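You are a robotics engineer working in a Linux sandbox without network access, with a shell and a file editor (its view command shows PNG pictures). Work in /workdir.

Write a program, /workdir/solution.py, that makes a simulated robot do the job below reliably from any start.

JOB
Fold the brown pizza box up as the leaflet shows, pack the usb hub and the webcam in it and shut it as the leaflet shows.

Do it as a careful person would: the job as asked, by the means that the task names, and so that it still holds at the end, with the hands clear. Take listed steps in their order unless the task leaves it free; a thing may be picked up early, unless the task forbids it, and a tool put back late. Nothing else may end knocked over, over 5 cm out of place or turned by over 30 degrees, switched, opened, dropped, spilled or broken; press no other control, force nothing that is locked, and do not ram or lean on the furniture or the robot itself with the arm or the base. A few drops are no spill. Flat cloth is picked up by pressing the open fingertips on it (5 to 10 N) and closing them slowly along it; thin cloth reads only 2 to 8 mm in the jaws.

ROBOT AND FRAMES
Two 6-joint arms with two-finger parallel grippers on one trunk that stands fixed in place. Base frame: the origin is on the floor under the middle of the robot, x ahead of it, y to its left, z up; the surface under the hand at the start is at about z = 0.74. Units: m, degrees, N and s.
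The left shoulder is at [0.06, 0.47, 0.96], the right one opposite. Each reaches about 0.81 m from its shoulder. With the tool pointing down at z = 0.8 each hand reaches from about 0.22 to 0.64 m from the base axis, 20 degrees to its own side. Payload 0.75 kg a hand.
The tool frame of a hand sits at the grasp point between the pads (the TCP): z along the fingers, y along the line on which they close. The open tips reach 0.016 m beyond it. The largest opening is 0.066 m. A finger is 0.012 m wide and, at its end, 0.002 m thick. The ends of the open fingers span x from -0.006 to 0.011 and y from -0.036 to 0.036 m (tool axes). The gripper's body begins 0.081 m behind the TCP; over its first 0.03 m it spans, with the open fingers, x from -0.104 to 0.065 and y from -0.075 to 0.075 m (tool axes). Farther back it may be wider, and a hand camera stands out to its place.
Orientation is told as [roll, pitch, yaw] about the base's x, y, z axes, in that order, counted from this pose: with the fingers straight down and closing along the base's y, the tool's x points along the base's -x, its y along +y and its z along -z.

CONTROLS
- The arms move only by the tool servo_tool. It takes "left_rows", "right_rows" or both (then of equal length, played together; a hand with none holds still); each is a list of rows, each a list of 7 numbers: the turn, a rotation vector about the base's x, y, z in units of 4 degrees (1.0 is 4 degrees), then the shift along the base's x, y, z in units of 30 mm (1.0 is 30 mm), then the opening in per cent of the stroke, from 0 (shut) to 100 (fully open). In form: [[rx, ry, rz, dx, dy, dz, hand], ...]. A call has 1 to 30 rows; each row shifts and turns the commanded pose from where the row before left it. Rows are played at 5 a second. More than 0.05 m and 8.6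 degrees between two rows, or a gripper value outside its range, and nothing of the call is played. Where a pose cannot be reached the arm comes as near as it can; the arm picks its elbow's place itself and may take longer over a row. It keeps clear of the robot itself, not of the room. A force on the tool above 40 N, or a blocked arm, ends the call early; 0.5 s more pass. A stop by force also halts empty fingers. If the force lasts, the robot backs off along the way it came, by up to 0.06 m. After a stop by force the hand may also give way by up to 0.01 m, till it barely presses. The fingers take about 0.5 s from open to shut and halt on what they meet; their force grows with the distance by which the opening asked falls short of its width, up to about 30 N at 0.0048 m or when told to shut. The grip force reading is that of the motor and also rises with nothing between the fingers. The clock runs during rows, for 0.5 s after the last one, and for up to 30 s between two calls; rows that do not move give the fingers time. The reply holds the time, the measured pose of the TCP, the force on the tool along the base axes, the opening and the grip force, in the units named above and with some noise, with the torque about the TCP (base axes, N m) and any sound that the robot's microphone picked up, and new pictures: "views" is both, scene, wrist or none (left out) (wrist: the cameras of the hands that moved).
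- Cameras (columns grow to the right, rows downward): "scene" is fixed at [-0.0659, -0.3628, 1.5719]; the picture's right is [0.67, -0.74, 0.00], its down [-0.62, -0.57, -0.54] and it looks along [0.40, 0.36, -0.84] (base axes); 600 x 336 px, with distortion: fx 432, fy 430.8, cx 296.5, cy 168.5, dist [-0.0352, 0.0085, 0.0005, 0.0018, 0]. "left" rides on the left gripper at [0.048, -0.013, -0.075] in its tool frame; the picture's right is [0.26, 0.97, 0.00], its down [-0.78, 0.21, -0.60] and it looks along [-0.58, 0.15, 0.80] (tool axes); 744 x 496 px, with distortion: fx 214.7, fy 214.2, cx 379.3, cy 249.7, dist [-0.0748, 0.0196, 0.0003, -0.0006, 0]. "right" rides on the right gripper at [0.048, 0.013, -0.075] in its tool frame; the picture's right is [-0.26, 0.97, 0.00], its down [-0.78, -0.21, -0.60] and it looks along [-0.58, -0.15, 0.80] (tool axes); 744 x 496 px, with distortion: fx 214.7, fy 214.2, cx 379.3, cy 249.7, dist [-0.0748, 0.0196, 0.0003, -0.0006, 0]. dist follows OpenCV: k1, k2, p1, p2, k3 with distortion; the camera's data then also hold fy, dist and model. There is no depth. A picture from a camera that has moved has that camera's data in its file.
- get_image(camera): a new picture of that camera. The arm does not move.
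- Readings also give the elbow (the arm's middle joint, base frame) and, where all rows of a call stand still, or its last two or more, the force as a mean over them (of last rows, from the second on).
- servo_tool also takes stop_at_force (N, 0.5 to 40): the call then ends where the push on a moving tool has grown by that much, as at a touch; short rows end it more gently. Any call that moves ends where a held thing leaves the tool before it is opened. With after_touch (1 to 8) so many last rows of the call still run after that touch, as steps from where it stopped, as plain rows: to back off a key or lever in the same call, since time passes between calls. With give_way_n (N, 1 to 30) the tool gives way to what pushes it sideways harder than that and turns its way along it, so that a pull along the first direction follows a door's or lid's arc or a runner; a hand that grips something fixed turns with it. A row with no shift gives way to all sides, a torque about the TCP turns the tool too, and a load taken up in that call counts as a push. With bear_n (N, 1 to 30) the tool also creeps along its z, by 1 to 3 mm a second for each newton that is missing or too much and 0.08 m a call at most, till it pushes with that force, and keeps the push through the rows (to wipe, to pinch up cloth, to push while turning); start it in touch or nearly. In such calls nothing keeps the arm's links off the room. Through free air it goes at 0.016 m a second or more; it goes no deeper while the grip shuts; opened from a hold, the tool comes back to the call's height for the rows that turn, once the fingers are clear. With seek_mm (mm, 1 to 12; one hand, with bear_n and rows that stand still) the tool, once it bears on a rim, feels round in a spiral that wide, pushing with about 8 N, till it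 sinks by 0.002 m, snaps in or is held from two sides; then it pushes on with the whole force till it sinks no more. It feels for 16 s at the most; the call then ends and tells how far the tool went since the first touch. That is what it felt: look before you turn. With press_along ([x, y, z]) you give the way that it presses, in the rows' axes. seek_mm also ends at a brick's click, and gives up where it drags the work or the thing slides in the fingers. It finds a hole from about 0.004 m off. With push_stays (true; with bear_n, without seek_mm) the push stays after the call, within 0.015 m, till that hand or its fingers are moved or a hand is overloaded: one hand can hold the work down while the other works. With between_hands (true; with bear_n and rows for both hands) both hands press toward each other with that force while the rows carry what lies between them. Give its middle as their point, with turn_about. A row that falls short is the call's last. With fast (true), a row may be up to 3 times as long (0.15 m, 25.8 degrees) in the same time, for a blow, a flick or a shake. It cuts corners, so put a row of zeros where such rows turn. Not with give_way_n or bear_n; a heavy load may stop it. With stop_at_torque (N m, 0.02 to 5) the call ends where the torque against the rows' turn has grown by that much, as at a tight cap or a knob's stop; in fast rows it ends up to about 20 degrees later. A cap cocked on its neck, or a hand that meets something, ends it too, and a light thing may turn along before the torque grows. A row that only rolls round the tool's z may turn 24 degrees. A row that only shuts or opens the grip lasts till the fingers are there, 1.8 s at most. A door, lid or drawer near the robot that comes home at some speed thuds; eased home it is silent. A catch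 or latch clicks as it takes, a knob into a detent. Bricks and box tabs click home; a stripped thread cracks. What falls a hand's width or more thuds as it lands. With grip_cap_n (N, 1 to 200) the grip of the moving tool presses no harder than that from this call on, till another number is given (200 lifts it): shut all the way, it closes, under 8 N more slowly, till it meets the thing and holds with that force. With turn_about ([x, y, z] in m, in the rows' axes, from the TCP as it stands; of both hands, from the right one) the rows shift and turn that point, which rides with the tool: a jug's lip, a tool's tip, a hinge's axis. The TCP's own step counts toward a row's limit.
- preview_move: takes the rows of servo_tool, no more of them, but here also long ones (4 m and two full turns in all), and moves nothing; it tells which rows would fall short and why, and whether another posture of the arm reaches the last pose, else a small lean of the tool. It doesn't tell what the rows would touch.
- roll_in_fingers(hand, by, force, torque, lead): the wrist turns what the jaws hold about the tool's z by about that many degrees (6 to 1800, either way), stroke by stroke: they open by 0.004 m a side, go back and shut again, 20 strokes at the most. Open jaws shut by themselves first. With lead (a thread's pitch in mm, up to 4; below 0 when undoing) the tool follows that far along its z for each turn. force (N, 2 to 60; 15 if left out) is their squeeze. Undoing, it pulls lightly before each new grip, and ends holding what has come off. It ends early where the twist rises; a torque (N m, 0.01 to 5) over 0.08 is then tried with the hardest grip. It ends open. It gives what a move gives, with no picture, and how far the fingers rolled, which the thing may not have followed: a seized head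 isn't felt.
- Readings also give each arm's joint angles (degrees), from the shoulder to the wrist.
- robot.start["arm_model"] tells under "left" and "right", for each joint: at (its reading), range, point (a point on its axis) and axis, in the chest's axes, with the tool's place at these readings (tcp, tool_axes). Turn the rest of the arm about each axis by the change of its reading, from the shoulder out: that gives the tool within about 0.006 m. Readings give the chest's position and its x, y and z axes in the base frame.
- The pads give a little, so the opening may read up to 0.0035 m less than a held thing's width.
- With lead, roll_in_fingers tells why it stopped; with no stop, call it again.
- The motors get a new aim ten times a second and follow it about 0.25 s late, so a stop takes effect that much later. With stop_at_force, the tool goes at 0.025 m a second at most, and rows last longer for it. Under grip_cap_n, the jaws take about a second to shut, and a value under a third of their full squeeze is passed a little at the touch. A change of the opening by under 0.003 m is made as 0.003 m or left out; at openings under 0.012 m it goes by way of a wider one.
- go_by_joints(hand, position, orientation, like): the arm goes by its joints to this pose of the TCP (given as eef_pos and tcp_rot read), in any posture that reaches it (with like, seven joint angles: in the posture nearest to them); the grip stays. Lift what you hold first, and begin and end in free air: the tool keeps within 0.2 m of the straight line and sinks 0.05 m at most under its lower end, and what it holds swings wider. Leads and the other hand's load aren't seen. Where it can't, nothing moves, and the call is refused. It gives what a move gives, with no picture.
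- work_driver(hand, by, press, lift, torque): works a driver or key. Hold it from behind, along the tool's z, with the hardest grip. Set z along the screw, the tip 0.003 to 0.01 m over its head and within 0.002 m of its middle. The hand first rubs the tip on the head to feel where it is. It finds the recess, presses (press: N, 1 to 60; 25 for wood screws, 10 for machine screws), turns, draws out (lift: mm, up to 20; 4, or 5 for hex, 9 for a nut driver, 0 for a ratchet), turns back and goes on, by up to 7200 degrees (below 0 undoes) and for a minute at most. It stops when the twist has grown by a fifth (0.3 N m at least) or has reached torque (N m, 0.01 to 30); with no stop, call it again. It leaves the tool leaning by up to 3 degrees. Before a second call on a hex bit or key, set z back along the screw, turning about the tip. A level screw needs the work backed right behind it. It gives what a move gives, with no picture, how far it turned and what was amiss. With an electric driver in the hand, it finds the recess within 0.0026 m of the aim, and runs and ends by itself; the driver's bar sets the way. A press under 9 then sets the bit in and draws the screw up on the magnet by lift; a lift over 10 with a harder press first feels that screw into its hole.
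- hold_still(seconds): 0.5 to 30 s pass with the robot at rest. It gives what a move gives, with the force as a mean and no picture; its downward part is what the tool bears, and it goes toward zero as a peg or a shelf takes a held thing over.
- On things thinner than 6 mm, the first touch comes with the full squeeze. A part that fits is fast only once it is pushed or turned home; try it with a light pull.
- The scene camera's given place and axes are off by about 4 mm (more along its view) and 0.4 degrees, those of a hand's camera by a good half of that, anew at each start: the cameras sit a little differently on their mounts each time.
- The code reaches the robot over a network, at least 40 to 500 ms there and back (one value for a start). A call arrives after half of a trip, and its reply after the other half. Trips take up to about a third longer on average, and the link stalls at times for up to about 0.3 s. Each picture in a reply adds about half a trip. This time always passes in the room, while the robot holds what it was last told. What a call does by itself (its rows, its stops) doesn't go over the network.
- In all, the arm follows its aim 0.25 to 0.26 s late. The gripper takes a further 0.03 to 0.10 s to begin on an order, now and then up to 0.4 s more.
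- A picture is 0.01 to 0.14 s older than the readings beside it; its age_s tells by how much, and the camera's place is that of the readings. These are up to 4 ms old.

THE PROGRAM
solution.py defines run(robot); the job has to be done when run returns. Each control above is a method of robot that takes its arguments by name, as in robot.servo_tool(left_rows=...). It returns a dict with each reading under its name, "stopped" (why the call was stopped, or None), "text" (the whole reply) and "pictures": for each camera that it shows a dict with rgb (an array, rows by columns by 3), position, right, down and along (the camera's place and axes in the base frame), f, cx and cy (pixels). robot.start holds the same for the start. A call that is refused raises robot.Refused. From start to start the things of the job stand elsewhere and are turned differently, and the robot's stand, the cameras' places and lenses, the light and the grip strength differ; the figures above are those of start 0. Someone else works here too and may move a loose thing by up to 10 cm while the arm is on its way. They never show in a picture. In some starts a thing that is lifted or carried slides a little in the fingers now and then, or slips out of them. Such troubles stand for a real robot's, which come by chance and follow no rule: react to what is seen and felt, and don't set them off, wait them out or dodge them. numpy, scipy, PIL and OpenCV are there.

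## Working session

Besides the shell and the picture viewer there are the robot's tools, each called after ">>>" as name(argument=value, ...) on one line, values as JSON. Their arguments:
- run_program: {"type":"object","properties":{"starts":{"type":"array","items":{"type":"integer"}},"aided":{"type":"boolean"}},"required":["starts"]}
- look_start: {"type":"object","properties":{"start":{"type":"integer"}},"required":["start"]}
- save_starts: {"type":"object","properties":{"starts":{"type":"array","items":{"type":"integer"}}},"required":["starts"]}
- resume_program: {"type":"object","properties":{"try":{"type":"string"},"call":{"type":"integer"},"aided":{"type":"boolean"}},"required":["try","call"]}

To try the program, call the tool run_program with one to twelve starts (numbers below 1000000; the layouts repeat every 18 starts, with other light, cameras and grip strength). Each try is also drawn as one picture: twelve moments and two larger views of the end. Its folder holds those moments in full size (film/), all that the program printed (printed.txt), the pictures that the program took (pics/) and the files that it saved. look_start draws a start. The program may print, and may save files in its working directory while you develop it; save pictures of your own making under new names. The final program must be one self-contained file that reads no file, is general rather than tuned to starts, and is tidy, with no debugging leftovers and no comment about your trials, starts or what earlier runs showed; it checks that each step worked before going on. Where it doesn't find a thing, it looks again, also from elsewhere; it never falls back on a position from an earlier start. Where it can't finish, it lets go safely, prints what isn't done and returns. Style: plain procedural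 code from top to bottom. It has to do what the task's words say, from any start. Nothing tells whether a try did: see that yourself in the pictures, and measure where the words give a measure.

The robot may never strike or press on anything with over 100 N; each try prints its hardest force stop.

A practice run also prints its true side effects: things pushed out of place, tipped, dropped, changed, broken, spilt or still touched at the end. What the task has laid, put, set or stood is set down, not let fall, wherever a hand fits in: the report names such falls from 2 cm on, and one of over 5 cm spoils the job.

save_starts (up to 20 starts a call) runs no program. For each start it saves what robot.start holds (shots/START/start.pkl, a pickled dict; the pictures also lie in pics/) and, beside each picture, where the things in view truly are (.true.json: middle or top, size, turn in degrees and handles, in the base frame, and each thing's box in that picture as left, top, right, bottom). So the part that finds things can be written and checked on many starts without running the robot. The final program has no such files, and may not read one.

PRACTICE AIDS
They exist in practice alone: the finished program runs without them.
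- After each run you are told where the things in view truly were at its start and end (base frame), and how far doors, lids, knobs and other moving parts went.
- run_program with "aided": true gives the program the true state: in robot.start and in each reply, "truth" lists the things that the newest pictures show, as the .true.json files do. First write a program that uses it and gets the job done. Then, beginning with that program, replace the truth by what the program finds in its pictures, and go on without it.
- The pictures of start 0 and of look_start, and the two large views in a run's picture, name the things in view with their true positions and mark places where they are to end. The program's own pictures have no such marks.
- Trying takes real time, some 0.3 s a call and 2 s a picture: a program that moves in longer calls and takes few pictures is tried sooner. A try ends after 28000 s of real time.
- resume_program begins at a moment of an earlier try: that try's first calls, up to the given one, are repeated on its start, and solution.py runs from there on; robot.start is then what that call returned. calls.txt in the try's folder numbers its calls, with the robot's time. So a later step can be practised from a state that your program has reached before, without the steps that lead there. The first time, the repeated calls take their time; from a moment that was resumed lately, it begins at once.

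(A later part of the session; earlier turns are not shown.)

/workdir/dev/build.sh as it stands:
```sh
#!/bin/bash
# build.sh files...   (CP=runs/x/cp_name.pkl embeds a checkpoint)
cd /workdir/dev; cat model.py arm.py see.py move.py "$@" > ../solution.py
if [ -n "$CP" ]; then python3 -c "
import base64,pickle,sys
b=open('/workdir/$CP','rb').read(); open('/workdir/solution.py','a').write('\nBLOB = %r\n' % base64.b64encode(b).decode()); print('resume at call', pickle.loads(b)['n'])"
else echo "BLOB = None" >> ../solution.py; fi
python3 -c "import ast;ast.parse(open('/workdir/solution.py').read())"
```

```bash
cd /workdir/dev2; cat job.py
```

```text
# ---------------------------------------------------------------- holding and placing the box

# Where the box lies (x, y, yaw) so that both hands reach what they need for each part of the job.
SPOTS = {'side+': (0.345, 0.095, -4), 'side-': (0.40, 0.095, -2), 'front': (0.37, 0.09, -2), 'lid': (0.355, 0.045, 0)}


def lies_at(spot, within, degrees):
    return np.linalg.norm(world.x[:2] - spot[:2]) < within and abs(world.x[2] - spot[2]) < degrees


def carried(hand, goal, share):
    """A hand's aim, carried along with the box for a share of its way to a goal."""
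    (tip, R), middle, change = aimed_tip(hand), np.r_[world.x[:2], 0], share * (goal - world.x[BOX])
    return dict(tip=middle + np.r_[change[:2], 0] + yawed(change[2]) @ (tip - middle), axes=yawed(change[2]) @ R)


def is_over(hand, x, y):
    return np.linalg.norm((tip_now(hand)[0] - at(x, y, 0))[:2]) < 0.02


def hold_down(hand, x, y, lean, force=13):
    """Presses the blank onto the table with both fingertips."""
    def spot():
        return pose(x, y, 4.5, (0, lean), (0, -np.sign(lean)))
    if rig.holds[hand] != (x, y, lean) or not is_over(hand, x, y):
        aim_at(hand, spot, 54, 0.07)
        go(hand, [dict(spot(), back=0.012, speed=0.1), spot(), dict(force=(0, 0, -12), rows=3)], 0.04, see=True)
        rig.press[hand], rig.holds[hand] = press_for(hand, force), (x, y, lean)
        look(hand)
    if np.linalg.norm(tip_now(hand)[0] - spot()['tip']) > 0.025:
        raise Trouble('the blank is not under the fingers')


def drag(hand, goal):
    """The path of a hand that presses on the blank and takes it to a goal.

    A pull toward the shoulder lifts the hand; a push away from it, or the way that the fingers point, digs it in."""
    tip, R = aimed_tip(hand)
    way, inward = carried(hand, goal, 1)['tip'] - tip, (rig.arms[hand].points[1] - tip) * (1, 1, 0)
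    lead = 5.5 * way / max(np.linalg.norm(way), 0.01)
    force = lead - (rig.press[hand] + lead @ inward / np.linalg.norm(inward) - np.clip(3 * lead @ R[:, 2], 0, 4)) * UP
    return [dict(carried(hand, goal, t), force=force) for t in np.linspace(0, 1, 5 + int(np.linalg.norm(way) / 0.01))] + [{}] * 2


def slide(hand, spot, brace=(0, 0, -6)):
    """Slides the blank to a spot with the hand that holds it down, and then braces it with this further force."""
    for _ in range(4):
        way = np.linalg.norm(world.x[:2] - spot[:2])
        if way < 0.007:
            break
        goal = np.array([*spot[:2], world.x[2] + np.clip(spot[2] - world.x[2], -100 * way, 100 * way).clip(-5, 5)])
        go(hand, drag(hand, goal), see=True)
        look(hand, moved=goal)
    if not lies_at(spot, 0.015, 180):
        raise Trouble('the blank does not slide to its place')
    lag = (tip_now(hand)[0] - aimed_tip(hand)[0]) * (1, 1, 0)
    go(hand, [dict(shift=lag, force=box_way(*brace) - rig.press[hand] * UP, rows=3)])
    if np.linalg.norm(rig.reply[hand + '_contact_force']) > 26:
        go(hand, [dict(force=rig.force[hand] + 4 * UP, rows=2)])


def turning_spot(spot):
    """Where the blank can be turned to a spot's yaw without its corners reaching far out."""
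    return np.array([spot[0] - 0.001 * max(abs(world.x[2]) - 5, 0), spot[1], world.x[2]])


def swing_blank(yaw, pivot):
    """The right hand swings the blank round the place where the left one holds it down, as long as it does not slip."""
    hold_down('right', 40, -165, -25)
    for _ in range(8):
        change = np.clip(yaw - world.x[2], -8, 8)
        goal = world.x[BOX] + (*(box_way(*pivot) - yawed(change) @ box_way(*pivot))[:2] / 1000, change)
        right = drag('right', goal)
        left = [dict(axes=carried('left', goal, t)['axes'], force=(5 - rig.press['left']) * UP) for t in np.linspace(0, 1, len(right))]
        go_both(left, right, see=True)
        look(*HANDS, moved=goal)
        if abs(world.x[2] - yaw) < 3 or not is_over('right', 40, -165):
            break
    withdraw('right')


def place_blank(spot):
    """Slides and turns the blank till it lies near a spot."""
    pivot = 45 * (at(0, 55, 0)[0] < 0.33 or world.x[2] > 8), 55
    for _ in range(6):
        if lies_at(spot, 0.08, 6):
            return
        hold_down('left', *pivot, 15, 11)
        slide('left', np.r_[turning_spot(spot)[:2], spot[2]], NO_FORCE)
        if abs(world.x[2] - spot[2]) > 5:
            swing_blank(spot[2], pivot)
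    raise Trouble('the blank does not turn to its place')


def leave_wall():
    go_free('right', [dict(force=NO_FORCE, rows=2), dict(grip=33, rows=2), dict(back=0.08)], 0.08, grip_cap_n=200, see=True)


def straddle_wall():
    def wall():
        return pose(0, -78, 20, (0, 0), (1, 0))
    aim_at('right', wall, 40, 0.065)
    go('right', [dict(wall(), back=0.04, speed=0.1), wall()])


def place_tray(spot):
    """Slides the tray to a spot by its rolled front wall."""
    if lies_at(spot, 0.015, 5):
        return
    straddle_wall()
    go('right', [dict(grip=0), dict(rows=2)], grip_cap_n=20)
    for _ in range(3):
        if opening('right') > 4 and not lies_at(spot, 0.005, 3):
            go('right', [carried('right', spot, 1), dict(rows=2)], see=True)
            look('right', moved=spot)
    leave_wall()
    look('right')
    if not lies_at(spot, 0.015, 5):
        raise Trouble('the tray does not slide to its place')


def hold_tray(place, lean, force):
    """Holds the tray at a place by pressing on the top of its rolled wall."""
    def spot():
        return pose(0, -73.5, 55, (0, -lean), (0, 1))
    if rig.holds['right'] != (place, lean):
        if rig.holds['right']:
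            withdraw('right')
        look('right')
        place_tray(SPOTS[place])
        aim_at('right', spot, 60, 0.04)
        go('right', [dict(spot(), back=0.008, speed=0.1), spot(), dict(force=(0, 0, -force), rows=4)], 0.04, see=True)
        rig.holds['right'] = place, lean
        look('right')
    if np.linalg.norm(tip_now('right')[0] - spot()['tip']) > 0.02:
        raise Trouble('the tray is not under the fingers')


# ---------------------------------------------------------------- starting a fold, and the side walls

# A crease's place for the fingers, the way to its panel's edge, the panel's width, and the side for the hand's mount.
CREASES = {'side+': ((81.5, 50), (1, 0), 51, (0, 1)), 'side-': ((-81.5, 50), (-1, 0), 51, (0, 1)),
           'flap': ((0, 286.2), (0, 1), 42.3, (1, 0)), 'inner': ((-14, -139.3), (0, -1), 48.7, (1, 0))}
INBOARD = 8.5


def straddle(hinge, inboard=INBOARD, tilt=-3, gap=STROKE, **more):
    """The inner fingertip on the card so many mm short of a crease, and the hand leaning away from the outer one."""
    place, way, _, mount = CREASES[hinge]
    way = np.array(way)
    return pose(*(place - (inboard - 0.1 * max(tilt, 0)) * way), 3, -tilt * way, mount, -way, gap, **more)


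def pry(hand, hinge, lean):
    """Starts a fold: the inner fingertip pins the card by the crease, the outer one nips the panel's edge, and the hand rolls.

    Tells whether the edge stayed in the jaws, and whether the outer fingertip bore too hard on the table to close in."""
    place, way, width, _ = CREASES[hinge]
    out, top, wide = box_way(*way), 27 if hinge == 'inner' else 24, min(STROKE, width + INBOARD + 7)

    def past_crease(finger):
        return (fingertip(hand, finger * out) - at(*place, 3)) @ out * 1000
    inboard, stations = INBOARD, []
    go_free(hand, [straddle(hinge, inboard, lean, wide, back=0.012)])
    for _ in range(3):
        stations += [straddle(hinge, inboard, lean, wide, back=0.008, speed=0.08), straddle(hinge, inboard, lean, wide, speed=0.04)]
        go(hand, stations + [dict(force=-9 * UP, rows=3)])
        if abs(past_crease(-1) + INBOARD) < 3.5:
            break
        inboard, stations = inboard + 0.8 * (past_crease(-1) + INBOARD), [dict(force=NO_FORCE, rows=2), dict(back=0.008)]
    meet, press = width - past_crease(-1), max(11, press_for(hand, 12))
    closing = [straddle(hinge, inboard, lean, gap, grip=gap - 1) for gap in np.arange(meet, wide - 2.5, 6)[::-1]]
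    go(hand, [dict(force=(3 - press) * UP)] + closing, grip_cap_n=200)
    go(hand, [dict(grip=meet - 13), dict(rows=2)], grip_cap_n=8)
    if past_crease(1) > width + 2 and rig.reply[hand + '_contact_force'][2] < 27:
        go(hand, [dict(force=rig.force[hand] - 7 * out), dict(rows=2)])
    stuck = past_crease(1) > width + 3 or past_crease(-1) > 3
    roll = [straddle(hinge, inboard, tilt, opening(hand), grip=meet - 13, force=(0, 0, -press)) for tilt in np.linspace(0, top, 7)]
    go(hand, roll + [dict(rows=2)], 0.12)
    held, gaps = rig.reply[hand + '_gripper_force'] > 2.5, np.linspace(opening(hand), STROKE, 4)
    stations = [straddle(hinge, inboard, top, gap, grip=last, force=(0, 0, 4 - press)) for gap, last in zip([*gaps[1:], STROKE], gaps)]
    stations += [straddle(hinge, inboard, tilt) for tilt in np.linspace(top, 0, 5)[1:]]
    go(hand, stations + [dict(force=NO_FORCE, rows=2), dict(back=0.012), dict(back=0.04, speed=0.1)], 0.16, grip_cap_n=200, see=True)
    return held, stuck


def start_fold(hand, hinge, rest):
    """Pries at a flat panel till it has been bent far enough to stay off the table, at about this angle."""
    aim_at(hand, lambda: straddle(hinge), STROKE, 0.07)
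    lean = -3
    for _ in range(10):
        held, stuck = pry(hand, hinge, lean)
        lean = np.clip(lean + (0.8 if stuck else -0.7), -5.5, -1)
        if held:
            doubt(slot(hinge), 2, max(fold(hinge), rest))
        look(hand)
        if held:
            return
    raise Trouble('the edge of the %s panel does not come off the table' % hinge)


def side_station(side, angle, below, push=(0, 0), **more):
    """The outer fingertip so many mm below a side wall's edge; push is along the wall and square to it."""
    place, way, width, mount = CREASES[side]
    (c, s), out = heading(angle), np.array([*way, 0])
    along, square = c * out + s * UP, c * UP - s * out
    tip = (*place, 1.5) + width * along - 1.5 * square - below * (along if angle > 90 else UP)
    return pose(*tip, out[:2] * np.interp(angle, (20, 70), (8, 0)), mount, way, force=push[1] * square - push[0] * along, **more)


def lift_side(side):
    """The outer pad bears on the raised edge of a side wall and lifts it past the angle where it could slip."""
    (_, way, width, _), rest = CREASES[side], min(fold(side), 68)
    below = min(width * math.sin(math.radians(rest)) - 0.5, 12)
    start = side_station(side, rest, below, shift=0.006 * box_way(*way))
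    arc = [side_station(side, a, below, (np.interp(a, (35, 70), (7, 2)), np.interp(a, (rest, rest + 12), (0, 2.5))))
           for a in np.arange(rest + 3, 72, 4)]
    bear = side_station(side, rest, below, (7 * (rest < 45), 0), rows=5)
    go('left', [dict(start, back=0.015, speed=0.08), start, dict(rows=1), bear, dict(rows=1)] + arc, 0.04, see=True)
    look('left', **{side: max(65, fold(side))})


def overbend_side(side, most, seconds):
    """Pushes a raised side wall on, down toward the floor, and holds it there a while."""
    place, way, _, _ = CREASES[side]
    arc = [side_station(side, a, np.interp(a, (110, 140), (12, 8)), (0, 2.5)) for a in range(75, most - 8, 6)]
    go('left', arc + [side_station(side, most - 6, 8, (0, 8), rows=3)], 0.05)
    for _ in range(6):
        offset = fingertip('left', box_way(*way)) - at(*place, 1.5)
        lack = most - 2.3 - math.degrees(math.atan2(offset[2], offset @ box_way(*way))) % 360
        if lack < 1.5:
            break
        go('left', [dict(force=rig.force['left'] - np.clip(0.6 * lack, 1.5, 4) * UP, rows=2), dict(rows=2)])
    go('left', [dict(force=rig.force['left'] + 4 * UP, rows=2)])
    wait(seconds)
    go_free('left', [side_station(side, a, 12) for a in range(most - 5, 60, -10)] + [dict(back=0.05)], 0.06, see=True)
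    look('left', **{side: 88})
    look('left', **{'fear' + side[-1]: -10, 'bear' + side[-1]: -10})


def stand_up(side):
    """A side wall that leans outward would hold its front ear too high for the front wall to roll over it."""
    most = 151
    for _ in range(8):
        if fold(side) > 86 - (most > 154):
            return
        if fold(side) < 25:
            start_fold('left', side, 9)
        else:
            aim_at('left', lambda: straddle(side), STROKE, 0.07)
        lift_side(side)
        if fold(side) > 45:
            overbend_side(side, most, 10)
            most = min(most + 2, 157)
        else:
            go_free('left', [dict(force=NO_FORCE, rows=2), dict(back=0.05)], 0.06, see=True)
            look('left', **{side: 8})
    raise Trouble('a side wall does not stand')


def raise_sides():
    for side, way in (('side+', 1), ('side-', -1)):
        if fold(side) < 84:
            place_blank(SPOTS[side])
            if rig.holds['left']:
                withdraw('left', 0.12)
            hold_down('right', -15 * way, -63, -41)
            slide('right', SPOTS[side], (3 * way, 0, -6))
            stand_up(side)
            withdraw('right', 0.06)


# ---------------------------------------------------------------- the ears

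EAR_LEAN = {-1: -28, 1: 12}


def ear_signs(ear):
    return (1 if '+' in ear else -1), (1 if 'bear' in ear else -1)


def ear_station(ear, angle):
    """The outer fingertip low down on its arc round an ear's crease; toward the end the jaws shut and the hand leans inward."""
    (s, e), (c, n), (along, across) = ear_signs(ear), heading(87), heading(angle)
    up, inward, onward = np.array([s * c, 0, n]), np.array([-s * n, 0, c]), np.array([0, e, 0])
    behind = across * onward - along * inward
    tip = (s * 81.5, e * 78.1, 1.5) + 14 * up + 44 * (along * onward + across * inward) + (2 + 5 * across) * behind
    gap, lean = np.interp(angle, (0, 80, 102, 130), (STROKE, 28, 28, 0)), np.interp(angle, (110, 160), (0, 24))
    return pose(*tip, (-s * lean, EAR_LEAN[e]), (0, 1), (s, 0), gap)


def ear_start(ear):
    """The station behind an ear; the outer finger comes down well clear of an ear that stands open."""
    station, out = ear_station(ear, min(fold(ear), 60) - 18), box_way(ear_signs(ear)[0], 0)
    R, p = (frame[NAMES.index(ear)] for frame in frames_now())
    corners = p + np.array(PANELS[ear][3]) @ R[:, :2].T / 1000
    lack = np.max((corners - station['tip']) @ out) - station['grip'] / 2000 + 0.013
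    return dict(station, shift=np.clip(lack, 0, 0.012) * (fold(ear) < 10) * out)


def tuck_ear(hand, ear):
    """Pushes an ear round its crease, and then sets its side wall upright again. A back ear must be square to let the back wall rise."""
    (s, e), side = ear_signs(ear), 'side' + ear[-1]
    for attempt in range(5):
        if fold(ear) > (76 if e < 0 else 88.5 - 2 * attempt):
            return
        aim_at(hand, lambda: ear_start(ear), STROKE, 0.06)
        look(hand, **{ear: fold(ear)})
        go(hand, [ear_start(ear)] + [ear_station(ear, a) for a in [*np.arange(min(fold(ear), 60) - 7, 162, 11), 162]] + [dict(rows=2)])
        lag = np.clip(aimed_tip(hand)[0] - tip_now(hand)[0], -0.008, 0.008) * (1, 1, 0)
< truncated lines 314-398 >
...ion(c) for c in (80, 90, 100)]
    else:
        path = [front_station(on_inner_wall(front, curled, 24) - (28, 0), 35, 0, 1)]
        path += [front_station(on_inner_wall(f, curled, 22), 35, 0, 1) for f in np.linspace(front, 89, 7)]
        path += [roll_station(c) for c in np.arange(100, curled + 5, -10)[::-1]]
    approach('right', path[0], path[0]['grip'], back=0.04)
    go('right', path, 0.05)
    go('right', [roll_station(c) for c in range(110, 131, 10)], 0.05)
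    go('right', [roll_station(c) for c in range(140, 161, 10)], 0.05)


def fold_front():
    for attempt in range(9):
        rolled = fold('front') > 82 and curl() > 160
        if rolled and (rig.clicked or attempt > 4):
            withdraw('left', 0.1)
            return
        tuck_front_ears()
        if rolled:
            straddle_wall()
            seat_tabs()
        elif fold('front') > 15 or curl() > 55:
            roll_front()
            seat_tabs()
        else:
            if on_inner_wall(fold('front'), curl(), 48.7)[1] < 10:
                start_fold('right', 'inner', 7)
            raise_front()
    raise Trouble('the front wall does not lock')


# ---------------------------------------------------------------- the lid

NEARLY_SHUT, SHUT = 164, 172


def lid_slope():
    return fold('back') + fold('lid')


def lid_end(back, lid):
    """Where (Y, Z) the lid's far crease is."""
    return (81.5, 1.5) + 51.1 * heading(back) + 153.6 * heading(back + lid)


def look_at_lid(**expected):
    """Measures the back wall, the lid and the flap together, with every camera."""
    look(*ERRORS, **{'back': fold('back'), 'lid': fold('lid'), 'flap': fold('flap'), **expected})


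def flap_edge(back, lid):
    tilt = back + lid + fold('flap')
    return lid_end(back, lid) + 42.3 * heading(tilt) + 1.5 * heading(tilt - 90)


def ramp_station(back, lid, slack, away=0):
    """The left hand's far fingertip under the flap, so many mm in from its edge."""
    point = flap_edge(back, lid) - slack * heading(max(55, back + lid + fold('flap')))
    return pose(0, *(point + (away - 2, 0)), (0, 30), (1, 0), (0, 1), 46)


def lift_lid():
    """Lifts flap, lid and back wall on the ramp of a finger's pad; till the finger fits well under the flap, only part of the way.

    The fingertip draws outward as it lifts, for an inward rub would bend the lid's crease instead of the back wall's."""
    back, lid = max(fold('back'), 0), max(fold('lid'), 0)
    slack = min((flap_edge(back, lid)[1] - 2.5) / heading(55)[1], 25)
    most, last = (min(92, 96 - lid), slack - 7) if slack > 16 else (40, slack + 6)
    angles = np.r_[back + np.array([0, 1, 2, 4, 7, 10]), np.arange(most, back + 12, -5)[::-1]]
    path = [ramp_station(b, lid + min(b - back, 6 if slack > 16 else 9), np.interp(b, (back + 12, most), (slack, last))) for b in angles]
    start = ramp_station(back, lid, slack, 12)
    settle('left', start, box_way(0, 0.006, 0.002))
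    go('left', [start] + path[:7], 0.05)
    go('left', path[7:] + [dict(rows=10 if slack > 16 else 3)], 0.1)
    home = [station for station, b in zip(path, angles) if b > 0.3 * most][::-2]
    go_free('left', home + [dict(shift=box_way(0, 0.03, -0.005)), dict(back=0.04)], see=True)
    look_at_lid(back=0.55 * most - 15, lid=max(lid, 4))


def raise_lid():
    hold_tray('lid', 28, 18)
    for _ in range(7):
        if fold('back') > 18:
            withdraw('right', 0.04)
            return
        if flap_edge(fold('back'), fold('lid'))[1] < 12:
            start_fold('left', 'flap', 8)
        lift_lid()
    raise Trouble('the lid does not rise')


def corner_station(back, lid, down=0, forward=0):
    """The left hand astride the lid's crease: one fingertip on the lid and, from about 65 degrees on, the other behind the back wall."""
    inward = heading(back + lid + 90)
    front = lid_end(back, lid) - np.interp(back + lid, (94, 110), (20, 96)) * heading(max(back + lid, 60)) - 2.5 * inward
    span, lean = (83.5, 40) - front, np.interp(back + lid, (45, 110, 140), (55, 45, 38))
    lean = min(lean, math.degrees(math.atan2(-span[1], span[0]))) if lid > 45 else lean
    return pose(0, *front, (0, lean), (1, 0), (0, -1), min(STROKE, np.linalg.norm(span)), force=(0, *(down * inward - (forward, 0))))


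def tip_lid(most):
    """Pushes the lid from behind till the back wall stands and the lid's crease is bent by this angle."""
    def start():
        return corner_station(fold('back') - 8, fold('lid'))
    aim_at('left', start, STROKE, 0.05, ('right', 'scene'))
    back, lid = fold('back'), fold('lid')
    rise = [corner_station(b, lid + 10 * (b - back) / (90 - back), 1) for b in np.arange(back, 90, 6)]
    go('left', [start()] + rise + [corner_station(90, a, 1.5) for a in np.arange(most, lid + 8, -4)[::-1]] + [dict(rows=2)], 0.05)
    doubt([slot('back'), slot('lid')], (1, 4), (90, most))


def let_lid_back(lid):
    go_free('left', [corner_station(90 - 52 * t, lid + (24 - lid) * t) for t in np.linspace(0.1, 1, 10)] + [dict(back=0.05)], 0.12, see=True)
    look_at_lid(back=46, lid=32)


def stand_lid():
    """Bends the back wall and the lid till the lid stays about upright."""
    hold_tray('lid', 40, 14)
    for _ in range(3):
        if lid_slope() > 62:
            return
        tip_lid(58)
        wait(5)
        let_lid_back(58)
    raise Trouble('the lid does not stand')


def on_lid(point, **folds):
    """A place on the flat blank's lid, in mm, and the lid's axes, in the base frame."""
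    R, p = (frame[NAMES.index('lid')] for frame in frames_now(**folds))
    return p + R @ point / 1000, R


def pinch_station(hinge, angle, **more):
    """The jaws across a wing or the flap of the raised lid; as the flap folds, the lid leans back."""
    if hinge == 'flap':
        crease, R = on_lid((10, 286.2, 0), back=fold('back') - 0.1 * angle, lid=fold('lid') - 0.1 * angle)
        out, along, radius, tilt, mount = R[:, 1], -R[:, 0], 0.022, heading(65), -1
    else:
        side = 1 if '+' in hinge else -1
        crease, R = on_lid((77 * side, 252, 0))
        out, along, radius, tilt, mount = side * R[:, 0], R[:, 1], 0.034, heading(22), 1
    panel = heading(angle) @ (out, R[:, 2])
    return dict(tip=crease + radius * panel, axes=axes_of(-tilt @ (along, panel), mount * panel), **more)


def rise_over_lid():
    """Moves the left hand along the lid till it is beyond its end, and then toward its middle."""
    end, R = on_lid((0, 350, 0))
    across, along, _ = (end - aimed_tip('left')[0]) @ R
    go_free('left', [dict(shift=max(0, along) * R[:, 1]), dict(shift=0.7 * across * R[:, 0])], 0.12, see=True)


def pinch_over(hinge, most, seconds):
    """Pinches a wing or the flap and turns it about its crease."""
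    loosen([slot('back'), slot('lid')], 2)
    aim_at('left', lambda: pinch_station(hinge, fold(hinge)), 46, np.interp(lid_slope(), (76, 90), (0.06, 0.03)), ('right',))
    rest, end = fold(hinge), 0.62 * (most - 15)
    go_free('left', [pinch_station(hinge, rest, back=0.03)], 0.08)
    go('left', [pinch_station(hinge, rest), dict(grip=0, rows=1), dict(rows=1)])
    go('left', [pinch_station(hinge, a) for a in np.arange(most, rest + 3, -6)[::-1]] + [dict(rows=3)], 0.2)
    wait(seconds)
    home = [pinch_station(hinge, a) for a in np.linspace(most, end, 10)]
    go_free('left', home + [dict(grip=26, rows=2), dict(back=0.05, speed=0.08)], 0.2)
    if hinge == 'flap':
        go_free('left', [dict(shift=0.08 * UP)], 0.12, see=True)
    else:
        rise_over_lid()
    look_at_lid(**{'back': fold('back') - 12 * (hinge == 'flap'), 'flap': fold('flap') * (fold('flap') > 30), hinge: end})


def fold_wings_and_flap():
    stand_lid()
    for wing, x in (('wing+', 70), ('wing-', -70)):
        for attempt in range(3):
            if fold(wing) < 82:
                if wing == 'wing-':
                    approach('left', dict(pinch_station(wing, 60), tip=on_lid((x, 335, 60))[0]), 46, back=0)
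                pinch_over(wing, 158 + 2 * attempt, 15 + 7 * attempt)
        if fold(wing) < 78:
            raise Trouble('a wing does not stay folded')
    for _ in range(3):
        if fold('flap') > 45:
            return
        pinch_over('flap', 118, 0.5)
    raise Trouble('the flap does not stay folded')


def blade_station(lid, flap, push=0):
    """The right hand's shut fingertips on the outer face of the flap."""
    along, inward = heading(90 + lid + flap), heading(180 + lid + flap)
    return pose(0, *(lid_end(90, lid) + 23 * along - 2 * inward), (0, -48), (1, 0), grip=0, force=(0, *(push * inward)))


def tuck_flap():
    """The right hand bends the flap in and keeps it so while the left one lowers the lid. Tells whether it went in behind the front wall."""
    withdraw('right', 0.06)
    approach('right', blade_station(fold('lid'), fold('flap')), 0, back=0.045, see=True)
    held = fold('lid')
    look('right', lid=held + 2, flap=fold('flap'))
    lid, flap, finger = fold('lid'), fold('flap'), tip_now('left')[0]
    go_free('right', [dict(blade_station(lid, flap), back=0.012)], 0.06)
    go('right', [blade_station(lid, flap)], 0.04)
    rows = np.linspace((flap, 0), (105, 4.5), 10)
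    go_both([corner_station(90, held, 1.5, push) for _, push in rows] + [{}] * 2, [blade_station(lid, *row) for row in rows] + [{}] * 2)
    lead = lid - held + (tip_now('left')[0] - finger) @ box_way(0, *heading(180 + lid)) * 1000
    rows = np.linspace((lid, 105, 1.5), (80, 100, 4), 20)
    go_both([corner_station(90, angle - lead, down, 4.5) for angle, _, down in rows] + [{}] * 2,
            [blade_station(angle, bend, 4.5) for angle, bend, _ in rows] + [{}] * 2)
    go_both([corner_station(90, 82, 4, push) for push in (3.5, 2.5, 1.5, 0.5)],
            [dict(force=NO_FORCE, rows=2), dict(shift=box_way(0, -0.01, 0.002), rows=2), dict(shift=box_way(0, -0.03, 0.02), rows=3)], see=True)
    doubt(slot('flap'), 2, 90)
    look('right', lid=88)
    return fold('lid') > 78


def find_lid():
    """Measures a lid that may be shut, with its flap hidden, or may have sprung open."""
    doubt(slot('flap'), 2, 88)
    look(*ERRORS, back=88, lid=92)
    if lid_slope() < NEARLY_SHUT:
        look_at_lid(back=55, lid=50, flap=55)


def lower_lid():
    """Brings the lid down with its flap behind the front wall, or else lets it back up."""
    if fold('flap') < 45:
        fold_wings_and_flap()
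    hold_tray('lid', 40, 14)
    approach('left', dict(corner_station(fold('back') - 8, fold('lid')), shift=0.12 * UP), STROKE, back=0.06)
    tip_lid(51)
    if not tuck_flap():
        let_lid_back(70)
        find_lid()


def press_lid():
    if not is_over('left', 0, 55):
        aim_at('left', lambda: corner_station(90, 80), STROKE, 0.04)
    go('left', [corner_station(90, a, 8) for a in range(83, 93, 2)] + [dict(rows=5)], 0.04)
    go_free('left', [dict(force=NO_FORCE, rows=2), dict(shift=(0, 0.004, 0.03), grip=STROKE), dict(shift=(0, 0.03, 0.08))], 0.04)
    park('right')
    wait(10)
    find_lid()


def shut_lid():
    """Only a tucked flap lets the lid lie level: one that rests on the front wall props it up."""
    for _ in range(4):
        if lid_slope() < NEARLY_SHUT:
            lower_lid()
        if lid_slope() >= NEARLY_SHUT:
            press_lid()
        if lid_slope() > SHUT and min(fold('wing+'), fold('wing-')) > 75:
            return
    raise Trouble('the lid does not stay shut')


# ---------------------------------------------------------------- the job


def connect(robot):
    rig.robot, rig.reply = robot, robot.start
    world.x, world.cov = np.zeros(len(SPREAD)), np.diag(SPREAD ** 2)
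    for hand in HANDS:
        rig.arms[hand] = read_chain(robot.start, hand)
        rig.command[hand], rig.grip[hand], rig.bias[hand], rig.holds[hand] = read_pose(hand), opening(hand), np.zeros(6), None
        resync(hand)
    for name in ERRORS:
        world.white[name] = table_colour(robot.start['pictures'][name])
    for view in views_of(*HANDS):
        seat_camera(view)


def survey():
    """Finds the blank, and lets each hand learn its own errors from it."""
    for attempt in range(3):
        world.x[:2] = 0.35, 0.1
        share, spot = find_box(views_of(*ERRORS), range(-180, 180, 3))
        if share > 0.5:
            break
        hover('left', (0.32, 0.42 - 0.12 * attempt, 1.0), (1, 0, 0))
        hover('right', LOOKOUTS[attempt], (1, 0, 0))
    else:
        raise Trouble('the blank is not to be seen')
    doubt(BOX, (0.02, 0.02, 4), spot)
    estimate(views_of('scene'))
    hover('right', LOOKOUTS[0], (1, 0, 0))
    hover('left', (np.clip(world.x[0] + 0.02, 0.3, 0.45), max(world.x[1] + 0.1, 0.17), 0.95), (1, 0, 0), see=True)
    for hand in HANDS:
        estimate(views_of(hand), searched=True)
    look(*ERRORS)


def try_move(hand, station, **options):
    try:
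        go_free(hand, [station], 0.06, **options)
    except Trouble:
        resync(hand)


def back_off():
    """Sets down what a hand carries, opens the hands and lifts them clear."""
    for hand in HANDS:
        resync(hand)
        if rig.grip[hand] == 0 and opening(hand) > 12:
            try_move(hand, dict(shift=UP * min(0, TABLE + 0.007 - tip_now(hand)[0][2])), stop_at_force=15)
        try_move(hand, dict(grip=min(STROKE, opening(hand) + 14), rows=4), grip_cap_n=200)
        try_move(hand, dict(back=0.04))
        try_move(hand, dict(shift=UP * np.clip(0.93 - tip_now(hand)[0][2], 0, 0.12)))


STEPS = [('find the blank', survey, ()), ('make room to fold', make_room, ()),
         ('raise the side walls', raise_sides, ('side+', 'side-')), ('tuck the front ears in', tuck_front_ears, ('fear+', 'fear-')),
         ('fold the front wall', fold_front, ('front', 'top', 'inner')), ('tuck the back ears in', tuck_back_ears, ('bear+', 'bear-')),
         ('raise the lid', raise_lid, ('back', 'lid')), ('pack the usb hub and the webcam', pack, ()),
         ('fold the wings and the flap', fold_wings_and_flap, ('back', 'lid', 'wing+', 'wing-', 'flap')),
         ('shut the lid', shut_lid, ('back', 'lid', 'flap'))]


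def persist(step, hinges):
    """Does a step; after trouble the hands back off, the box is measured anew, and the step is taken up again."""
    for tries_left in (3, 2, 1, 0):
        try:
            return step()
        except Trouble:
            back_off()
            if not tries_left:
                raise
        if step is not survey:
            hover('right', LOOKOUTS[0], (1, 0, 0))
            hover('left', (0.38, 0.26, 1.03), (1, 0, 0), see=True)
            loosen([slot(hinge) for hinge in hinges], 30)
            look(*ERRORS, **{hinge: fold(hinge) for hinge in hinges})


def run(robot):
    connect(robot)
    for index, (_, step, hinges) in enumerate(STEPS):
        try:
            persist(step, hinges)
        except Trouble as reason:
            print('Stopped, because %s. Not done: %s.' % (reason, '; '.join(name for name, _, _ in STEPS[index:])))
            return
    park('left')
    print('The box is folded, packed and shut.')
```

```bash
cd /workdir/dev2; cat move.py arm.py; cat build.sh
```

```text
# ---------------------------------------------------------------- moving the hands

FRICTION = np.radians([0.15, 0.72, 0.32, 0.18, 0.25, 0.18])
STIFFNESS = np.array([50.0, 230.0, 200.0, 40.0, 150.0, 30.0])
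DRAG = 9.0
NO_FORCE = np.zeros(3)
PARK = {'left': ((0.30, 0.46, 0.97), (0.4, -1, 0)), 'right': ((0.32, -0.25, 0.95), (0.4, 1, 0))}


def resync(hand):
    """Begins anew from where a hand is."""
    rig.aim[hand], rig.way[hand], rig.force[hand] = read_joints(hand), np.zeros(6), NO_FORCE


def tip_at(hand, q):
    """The point between the fingertips' ends and the tool's axes, as they truly are at these joint readings."""
    p, R, _ = true_tool(hand, q)
    return p + R @ TIP, R


def tip_now(hand):
    return tip_at(hand, read_joints(hand))


def aimed_tip(hand):
    return tip_at(hand, rig.aim[hand])


def fingertip(hand, side):
    """Where the fingertip on this side of a hand is."""
    tip, R = tip_now(hand)
    return tip + R[:, 1] * np.sign(R[:, 1] @ side) * opening(hand) / 2000


def joints_for(hand, tip, R, q):
    """Joint readings near q that truly put the fingertips at this pose, and how far (m) they miss it."""
    shoulder, e = rig.arms[hand].points[1], world.x[ERRORS[hand]]
    stand = from_rotvec(e[6:9])
    p = shoulder + stand.T @ (tip - R @ TIP - shoulder - e[9:12] - e[21:24])
    q, miss = inverse(hand, p, stand.T @ from_rotvec(-e[18:21]) @ R, q + e[:6])
    return q - e[:6], miss


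def posture_for(hand, tip, R):
    """Joint readings for a pose with the elbow up and the wrist bent the usual way, or None."""
    arm, wrist = rig.arms[hand], tip - 0.216 * R[:, 2]
    q = np.array([math.atan2(*(wrist - arm.points[1])[1::-1]) * arm.axes[0, 2], 0.4, 1.7, 0.0, 0.0, 0.0])
    for _ in range(8):
        _, _, J, points = forward(hand, q)
        levers = np.cross(J[3:, :3].T, points[4] - points[:3]).T
        q[:3] += np.clip(np.linalg.lstsq(levers, wrist - points[4], rcond=None)[0], -0.4, 0.4)
    _, straight, J, _ = forward(hand, q)
    sense = np.sign(straight.T @ J[3:, 3:])
    q[3:] = Rotation.from_matrix(straight.T @ R).as_euler('ZYZ') * (sense[2, 0], sense[1, 1], sense[2, 2])
    q, miss = joints_for(hand, tip, R, np.clip(q, *arm.limits.T))
    return q if miss < 0.001 and q[4] > math.radians(12) else None


def commands_along(hand, path):
    """Poses to command for a list of (joints, force on the work, opening); each joint is led by its friction and its load."""
    poses = []
    for q, force, grip in path:
        rig.way[hand] = np.clip(rig.way[hand] + (q - rig.aim[hand]) / np.radians(0.15), -1, 1)
        load = forward(hand, q)[2][:3].T @ force / STIFFNESS
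        poses.append((*forward(hand, q + rig.way[hand] * FRICTION - rig.bias[hand] + load)[:2], grip))
        rig.aim[hand], rig.force[hand], rig.grip[hand] = q, force, grip
    return poses


def row_to(hand, p, R, grip):
    """The row that takes the commanded pose toward this one, as far as one row may."""
    shift, swing = p - rig.command[hand][0], rotvec(R @ rig.command[hand][1].T)
    share = 1 / max(1, np.linalg.norm(shift) / 0.048, np.linalg.norm(swing) / 0.147)
    rig.command[hand] = rig.command[hand][0] + share * shift, from_rotvec(share * swing) @ rig.command[hand][1]
    return [float(v) for v in (*np.degrees(share * swing) / 4, *share * shift / 0.03, np.clip(100 * grip / STROKE, 0, 100))]


def play(paths, see=False, **options):
    """Plays a path for one hand or for both. It goes on where something has only left the jaws; any other stop is trouble.

    A stop sets both hands' commands to where they are, so a hand that stood by has to take up its push again."""
    total = max(len(path) for path in paths.values())
    poses = {hand: commands_along(hand, path + path[-1:] * (total - len(path))) for hand, path in paths.items()}
    done = 0
    while done < total:
        count, before = math.ceil((total - done) / math.ceil((total - done) / 30)), dict(rig.command)
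        rows = {hand + '_rows': [row_to(hand, *target) for target in poses[hand][done:done + count]] for hand in paths}
        try:
            rig.reply = rig.robot.servo_tool(**rows, views='wrist' if see and done + count == total else 'none', **options)
        except rig.robot.Refused as refusal:
            rig.command = before
            raise Trouble('a move was refused: %s' % refusal)
        rig.clicked = rig.clicked or 'click' in rig.reply['text']
        stop, short = rig.reply['stopped'], re.search(r'out of reach.*?row (\d+)', rig.reply['text'])
        if stop:
            rig.command = {hand: read_pose(hand) for hand in HANDS}
            if 'left the tool' not in stop:
                raise Trouble('a move was cut short: ' + stop)
            for hand in set(HANDS) - set(paths):
                go(hand, [dict(rows=2)])
            row = re.search(r'row (\d+)', stop)
            count = max(1, min(int(row[1]) - 1 if row else count, total - done - 1))
        elif short:
            rig.command.update({hand: poses[hand][done + int(short[1]) - 1][:2] for hand in paths})
            raise Trouble('a place is out of reach')
        done += count


def line(hand, stations, speed):
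    """A path through stations, which are dicts with any of these keys.

    tip, axes: the pose; back, shift: an offset from it along the fingers or in the base frame; force: the push on the work;
    grip: the opening in mm; rows, speed: how long the stretch takes at least; swing: straight in the joints, not in space."""
    q, force, grip = rig.aim[hand], rig.force[hand], rig.grip[hand]
    (tip, R), path = aimed_tip(hand), []
    for station in stations:
        to_R = station.get('axes', R)
        to_tip = np.array(station.get('tip', tip), float) - station.get('back', 0) * to_R[:, 2] + station.get('shift', 0)
        to_force, grip = np.array(station.get('force', force), float), station.get('grip', grip)
        swing, too_far = rotvec(to_R @ R.T), Trouble('the %s hand cannot reach %s' % (hand, np.round(to_tip, 3)))
        if station.get('swing'):
            goal = posture_for(hand, to_tip, to_R)
            if goal is None:
                raise too_far
            count = math.ceil(max(np.linalg.norm(to_tip - tip) / 0.03, np.linalg.norm(swing) / 0.11, np.abs(goal - q).max() / 0.13, 1))
            path += [(q + (goal - q) * k / count, to_force, grip) for k in range(1, count + 1)]
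            q = goal
        else:
            length = max(np.linalg.norm(to_tip - tip), 0.2 * np.linalg.norm(swing))
            count = max(station.get('rows', 1), math.ceil(length / station.get('speed', speed) * 5))
            for t in np.arange(1, count + 1) / count:
                q, miss = joints_for(hand, tip + t * (to_tip - tip), from_rotvec(t * swing) @ R, q)
                if miss > 0.002 or q[4] < math.radians(8):
                    raise too_far
                path.append((q, force + t * (to_force - force), grip))
        tip, R, force = to_tip, to_R, to_force
    return path


def go(hand, stations, speed=0.06, **options):
    """A move that ends in touch with the work."""
    play({hand: line(hand, stations, speed)}, **options)


def go_free(hand, stations, speed=0.1, **options):
    """A move that ends in free air; what the joints then lack of their aim is taken into the next commands."""
    go(hand, stations, speed, **options)
    rig.bias[hand] = rig.bias[hand] + read_joints(hand) - rig.aim[hand]
    rig.aim[hand], rig.holds[hand] = read_joints(hand), None


def go_both(left, right, **options):
    """Moves both hands together, a row for each station."""
    play({'left': line('left', left, 1), 'right': line('right', right, 1)}, **options)


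def wait(seconds):
    rig.reply = rig.robot.hold_still(seconds=seconds)


def withdraw(hand, back=0.08):
    go_free(hand, [dict(force=NO_FORCE, rows=2), dict(back=0.015, speed=0.05), dict(back=back - 0.015)], 0.12)


def approach(hand, station, grip, back=0.07, **options):
    """Swings a hand to a place on the line of this station's fingers, short of it."""
    if rig.holds[hand]:
        withdraw(hand)
    go_free(hand, [dict(station, swing=True, back=back, grip=grip, force=NO_FORCE)], **options)


def settle(hand, station, offset):
    """Brings a hand near a station, and then the rest of the way in the direction in which it is to go on."""
    approach(hand, dict(station, shift=2 * offset), station['grip'], back=0.03)
    go_free(hand, [dict(station, shift=2 * offset), dict(station, shift=offset)], 0.05)


def axes_of(pointing, mount):
    """Tool axes with the fingers along pointing; the hand's mount lies toward mount, and its camera looks that way."""
    z = np.asarray(pointing, float) / np.linalg.norm(pointing)
    y = np.cross(mount, z)
    y /= np.linalg.norm(y)
    return np.array([np.cross(y, z), y, z]).T


def hover(hand, tip, mount, **options):
    approach(hand, dict(tip=tip, axes=axes_of(-UP, mount)), STROKE, back=0, **options)


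def park(hand):
    hover(hand, *PARK[hand])


def box_way(x, y, z=0):
    """A direction in the box's frame, in the base frame."""
    return yawed(world.x[2]) @ (x, y, z)


def at(x, y, z):
    """A place in the box's frame, in the base frame."""
    return np.array([*world.x[:2], TABLE]) + box_way(x, y, z) / 1000


def pose(x, y, z, lean, mount, finger=None, gap=STROKE, **more):
    """A station in the box's frame, with degrees of lean toward X and Y, and the side of the hand's mount.

    With finger, the place is that of the fingertip on that side, at an opening of gap mm."""
    R = axes_of(-box_way(*np.tan(np.radians(lean)), 1), box_way(*mount))
    tip = at(x, y, z)
    if finger is not None:
        tip = tip - np.sign(R[:, 1] @ box_way(*finger)) * R[:, 1] * gap / 2000
        more.setdefault('grip', gap)
    if 'force' in more:
        more['force'] = box_way(*more['force'])
    return dict(tip=tip, axes=R, **more)


def aim_at(hand, station, grip, back, cameras=()):
    """Brings a hand before a station, given as a function of the estimate, till a look finds the box still there."""
    for _ in range(4):
        aimed = station()
        approach(hand, aimed, grip, back, see=True)
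        look(hand, *cameras)
        if np.linalg.norm(station()['tip'] - aimed['tip']) < 0.015:
            return
    raise Trouble('the box does not stay in its place')


def press_for(hand, force):
    """The downward push to command so that a hand which has just come down on something bears on it with this force."""
    return float(np.clip(0.75 * (force + DRAG - rig.reply[hand + '_contact_force'][2]), -8, 8) - rig.force[hand][2])


# ---------------------------------------------------------------- the arms and what is known

HANDS = ('left', 'right')
JOINTS = [0, 1, 3, 4, 5, 6]
TIP = np.array([0.004, 0.0, 0.016])
STROKE = 66.0
FINGER_PARTS = [block(-1, 9.5, -0.3, 1.5, 16.6) + block(-13, 16.5, 2, 15.5, -19),
                block(-13, 16.5, 2, 16, -19) + block(-19, 23, 3, 27, -24) + block(-28, 30, 3, 30, -52),
                block(-28, 30, 0, 30, -52) + block(-20, 20, -3, 26, -76)]
BODY_PARTS = [block(-20, 20, -74, 74, -98, -77), block(-42, 25, -25, 25, -225, -97),
              block(-120, -40, -24, 24, -138, -93), block(20, 66, -27, 27, -92, -68)]

# One estimate holds the box's x, y and yaw, its folds, and the errors of the arms and the scene camera.
# An arm's errors: joint zeros, turn and shift of its shoulder, of the camera on its mount, and a local rest.
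BOX, FOLDS = slice(0, 3), slice(3, 17)
ERRORS = {'left': slice(17, 41), 'right': slice(41, 65), 'scene': slice(65, 71)}
HAND_SPREAD = np.array([0.02, 0.03, 0.03, 0.04, 0.04, 0.04] + [0.012] * 3 + [0.006] * 3
                       + [0.004] * 3 + [0.002] * 3 + [0.003] * 3 + [0.0007] * 3)
SPREAD = np.r_[np.zeros(17), HAND_SPREAD, HAND_SPREAD, [0.007] * 3, [0.004] * 3]

world = SimpleNamespace(x=None, cov=None, white={}, items={})
rig = SimpleNamespace(robot=None, reply=None, arms={}, command={}, aim={}, way={}, bias={}, grip={}, force={}, holds={}, press={},
                      clicked=False)


def doubt(index, spread, value=None):
    """Forgets what is known of some entries of the estimate, but for a value and its spread."""
    index = np.arange(len(world.x))[index]
    world.cov[index, :] = 0
    world.cov[:, index] = 0
    world.cov[index, index] = np.square(spread)
    if value is not None:
        world.x[index] = value


def loosen(index, spread):
    index = np.arange(len(world.x))[index]
    world.cov[index, index] += np.square(spread)


def slot(hinge):
    return FOLDS.start + HINGES.index(hinge)


def fold(hinge):
    return world.x[slot(hinge)]


def frames_now(**folds):
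    return panel_frames(world.x[BOX], dict(zip(HINGES, world.x[FOLDS]), **folds))


def read_chain(start, hand):
    """The joints of one arm in the base frame; joint angles are in radians."""
    model, chest, axes = start['arm_model'][hand], np.array(start['chest position']), np.array(start['chest axes'], float)
    joint_axes = np.array(model['axis'])[JOINTS] @ axes
    return SimpleNamespace(zero=np.radians(model['at'])[JOINTS], limits=np.radians(model['range'])[JOINTS],
                           points=np.array(model['point'])[JOINTS] @ axes + chest,
                           axes=joint_axes / np.linalg.norm(joint_axes, axis=1)[:, None],
                           tcp=np.array(model['tcp']) @ axes + chest,
                           tool=Rotation.from_matrix((np.array(model['tool_axes']) @ axes).T).as_matrix())


def forward(hand, q):
    """The TCP, the tool's axes, the Jacobian and the joints' places."""
    arm = rig.arms[hand]
    R, p, axes, points = np.eye(3), np.zeros(3), [], []
    for axis, point, angle in zip(arm.axes, arm.points, q - arm.zero):
        axes.append(R @ axis)
        points.append(p + R @ point)
        R = R @ spin(axis, angle)
        p = points[-1] - R @ point
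    tcp = p + R @ arm.tcp
    axes, points = np.array(axes), np.array(points)
    return tcp, R @ arm.tool, np.r_[np.cross(axes, tcp - points).T, axes.T], points


def inverse(hand, p, R, q):
    """Joint angles near q for this pose, and how far (m) they miss it."""
    for _ in range(40):
        tcp, axes, J, _ = forward(hand, q)
        miss = np.r_[p - tcp, 0.2 * rotvec(R @ axes.T)]
        if np.linalg.norm(miss) < 5e-5:
            break
        J = J * np.array([1, 1, 1, 0.2, 0.2, 0.2])[:, None]
        step = np.linalg.solve(J.T @ J + 1e-5 * np.eye(6), J.T @ miss)
        q = np.clip(q + step * min(1, 0.4 / np.abs(step).max()), *rig.arms[hand].limits.T)
    return q, np.linalg.norm(miss)


def read_pose(hand):
    turn = Rotation.from_euler('xyz', rig.reply[hand + '_tcp_rot'], degrees=True).as_matrix()
    return np.array(rig.reply[hand + '_eef_pos'], float), turn @ np.diag([-1.0, 1.0, -1.0])


def read_joints(hand):
    return inverse(hand, *read_pose(hand), np.radians(rig.reply[hand + '_joint angles'])[JOINTS])[0]


def opening(hand):
    return rig.reply[hand + '_gripper_width'] * 1000


def true_tool(hand, q):
    """Where the TCP truly is at these joint readings, the tool's axes and the Jacobian."""
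    shoulder, e = rig.arms[hand].points[1], world.x[ERRORS[hand]]
    p, R, J, _ = forward(hand, q + e[:6])
    stand = from_rotvec(e[6:9])
    return shoulder + stand @ (p - shoulder) + e[9:12] + e[21:24], from_rotvec(e[18:21]) @ stand @ R, J


def hand_parts(gap):
    """A hand as convex parts, in m in its tool frame; the first six are its fingers."""
    fingers = [(np.array(part) + (0, gap / 2, 0)) * (1, side, 1) for part in FINGER_PARTS for side in (1, -1)]
    return [np.array(part) / 1000 for part in fingers + BODY_PARTS]
#!/bin/bash
# build.sh ['python settings'] ; CP=runs/x/cp_N.pkl embeds a checkpoint ; FINAL=1 leaves dbg out
cd /workdir/dev2; cat model.py arm.py see.py move.py items.py job.py > ../solution.py
if [ -z "$FINAL" ]; then cat dbg.py >> ../solution.py; echo "$1" >> ../solution.py
if [ -n "$CP" ]; then python3 -c "
import base64,pickle,glob
b=open(glob.glob('/workdir/$CP')[0],'rb').read(); open('/workdir/solution.py','a').write('\nBLOB = %r\n' % base64.b64encode(b).decode()); print('resume at call', pickle.loads(b)['dbg']['n'])"
else echo "BLOB = None" >> ../solution.py; fi; fi
python3 -c "import ast;ast.parse(open('/workdir/solution.py').read())"
```

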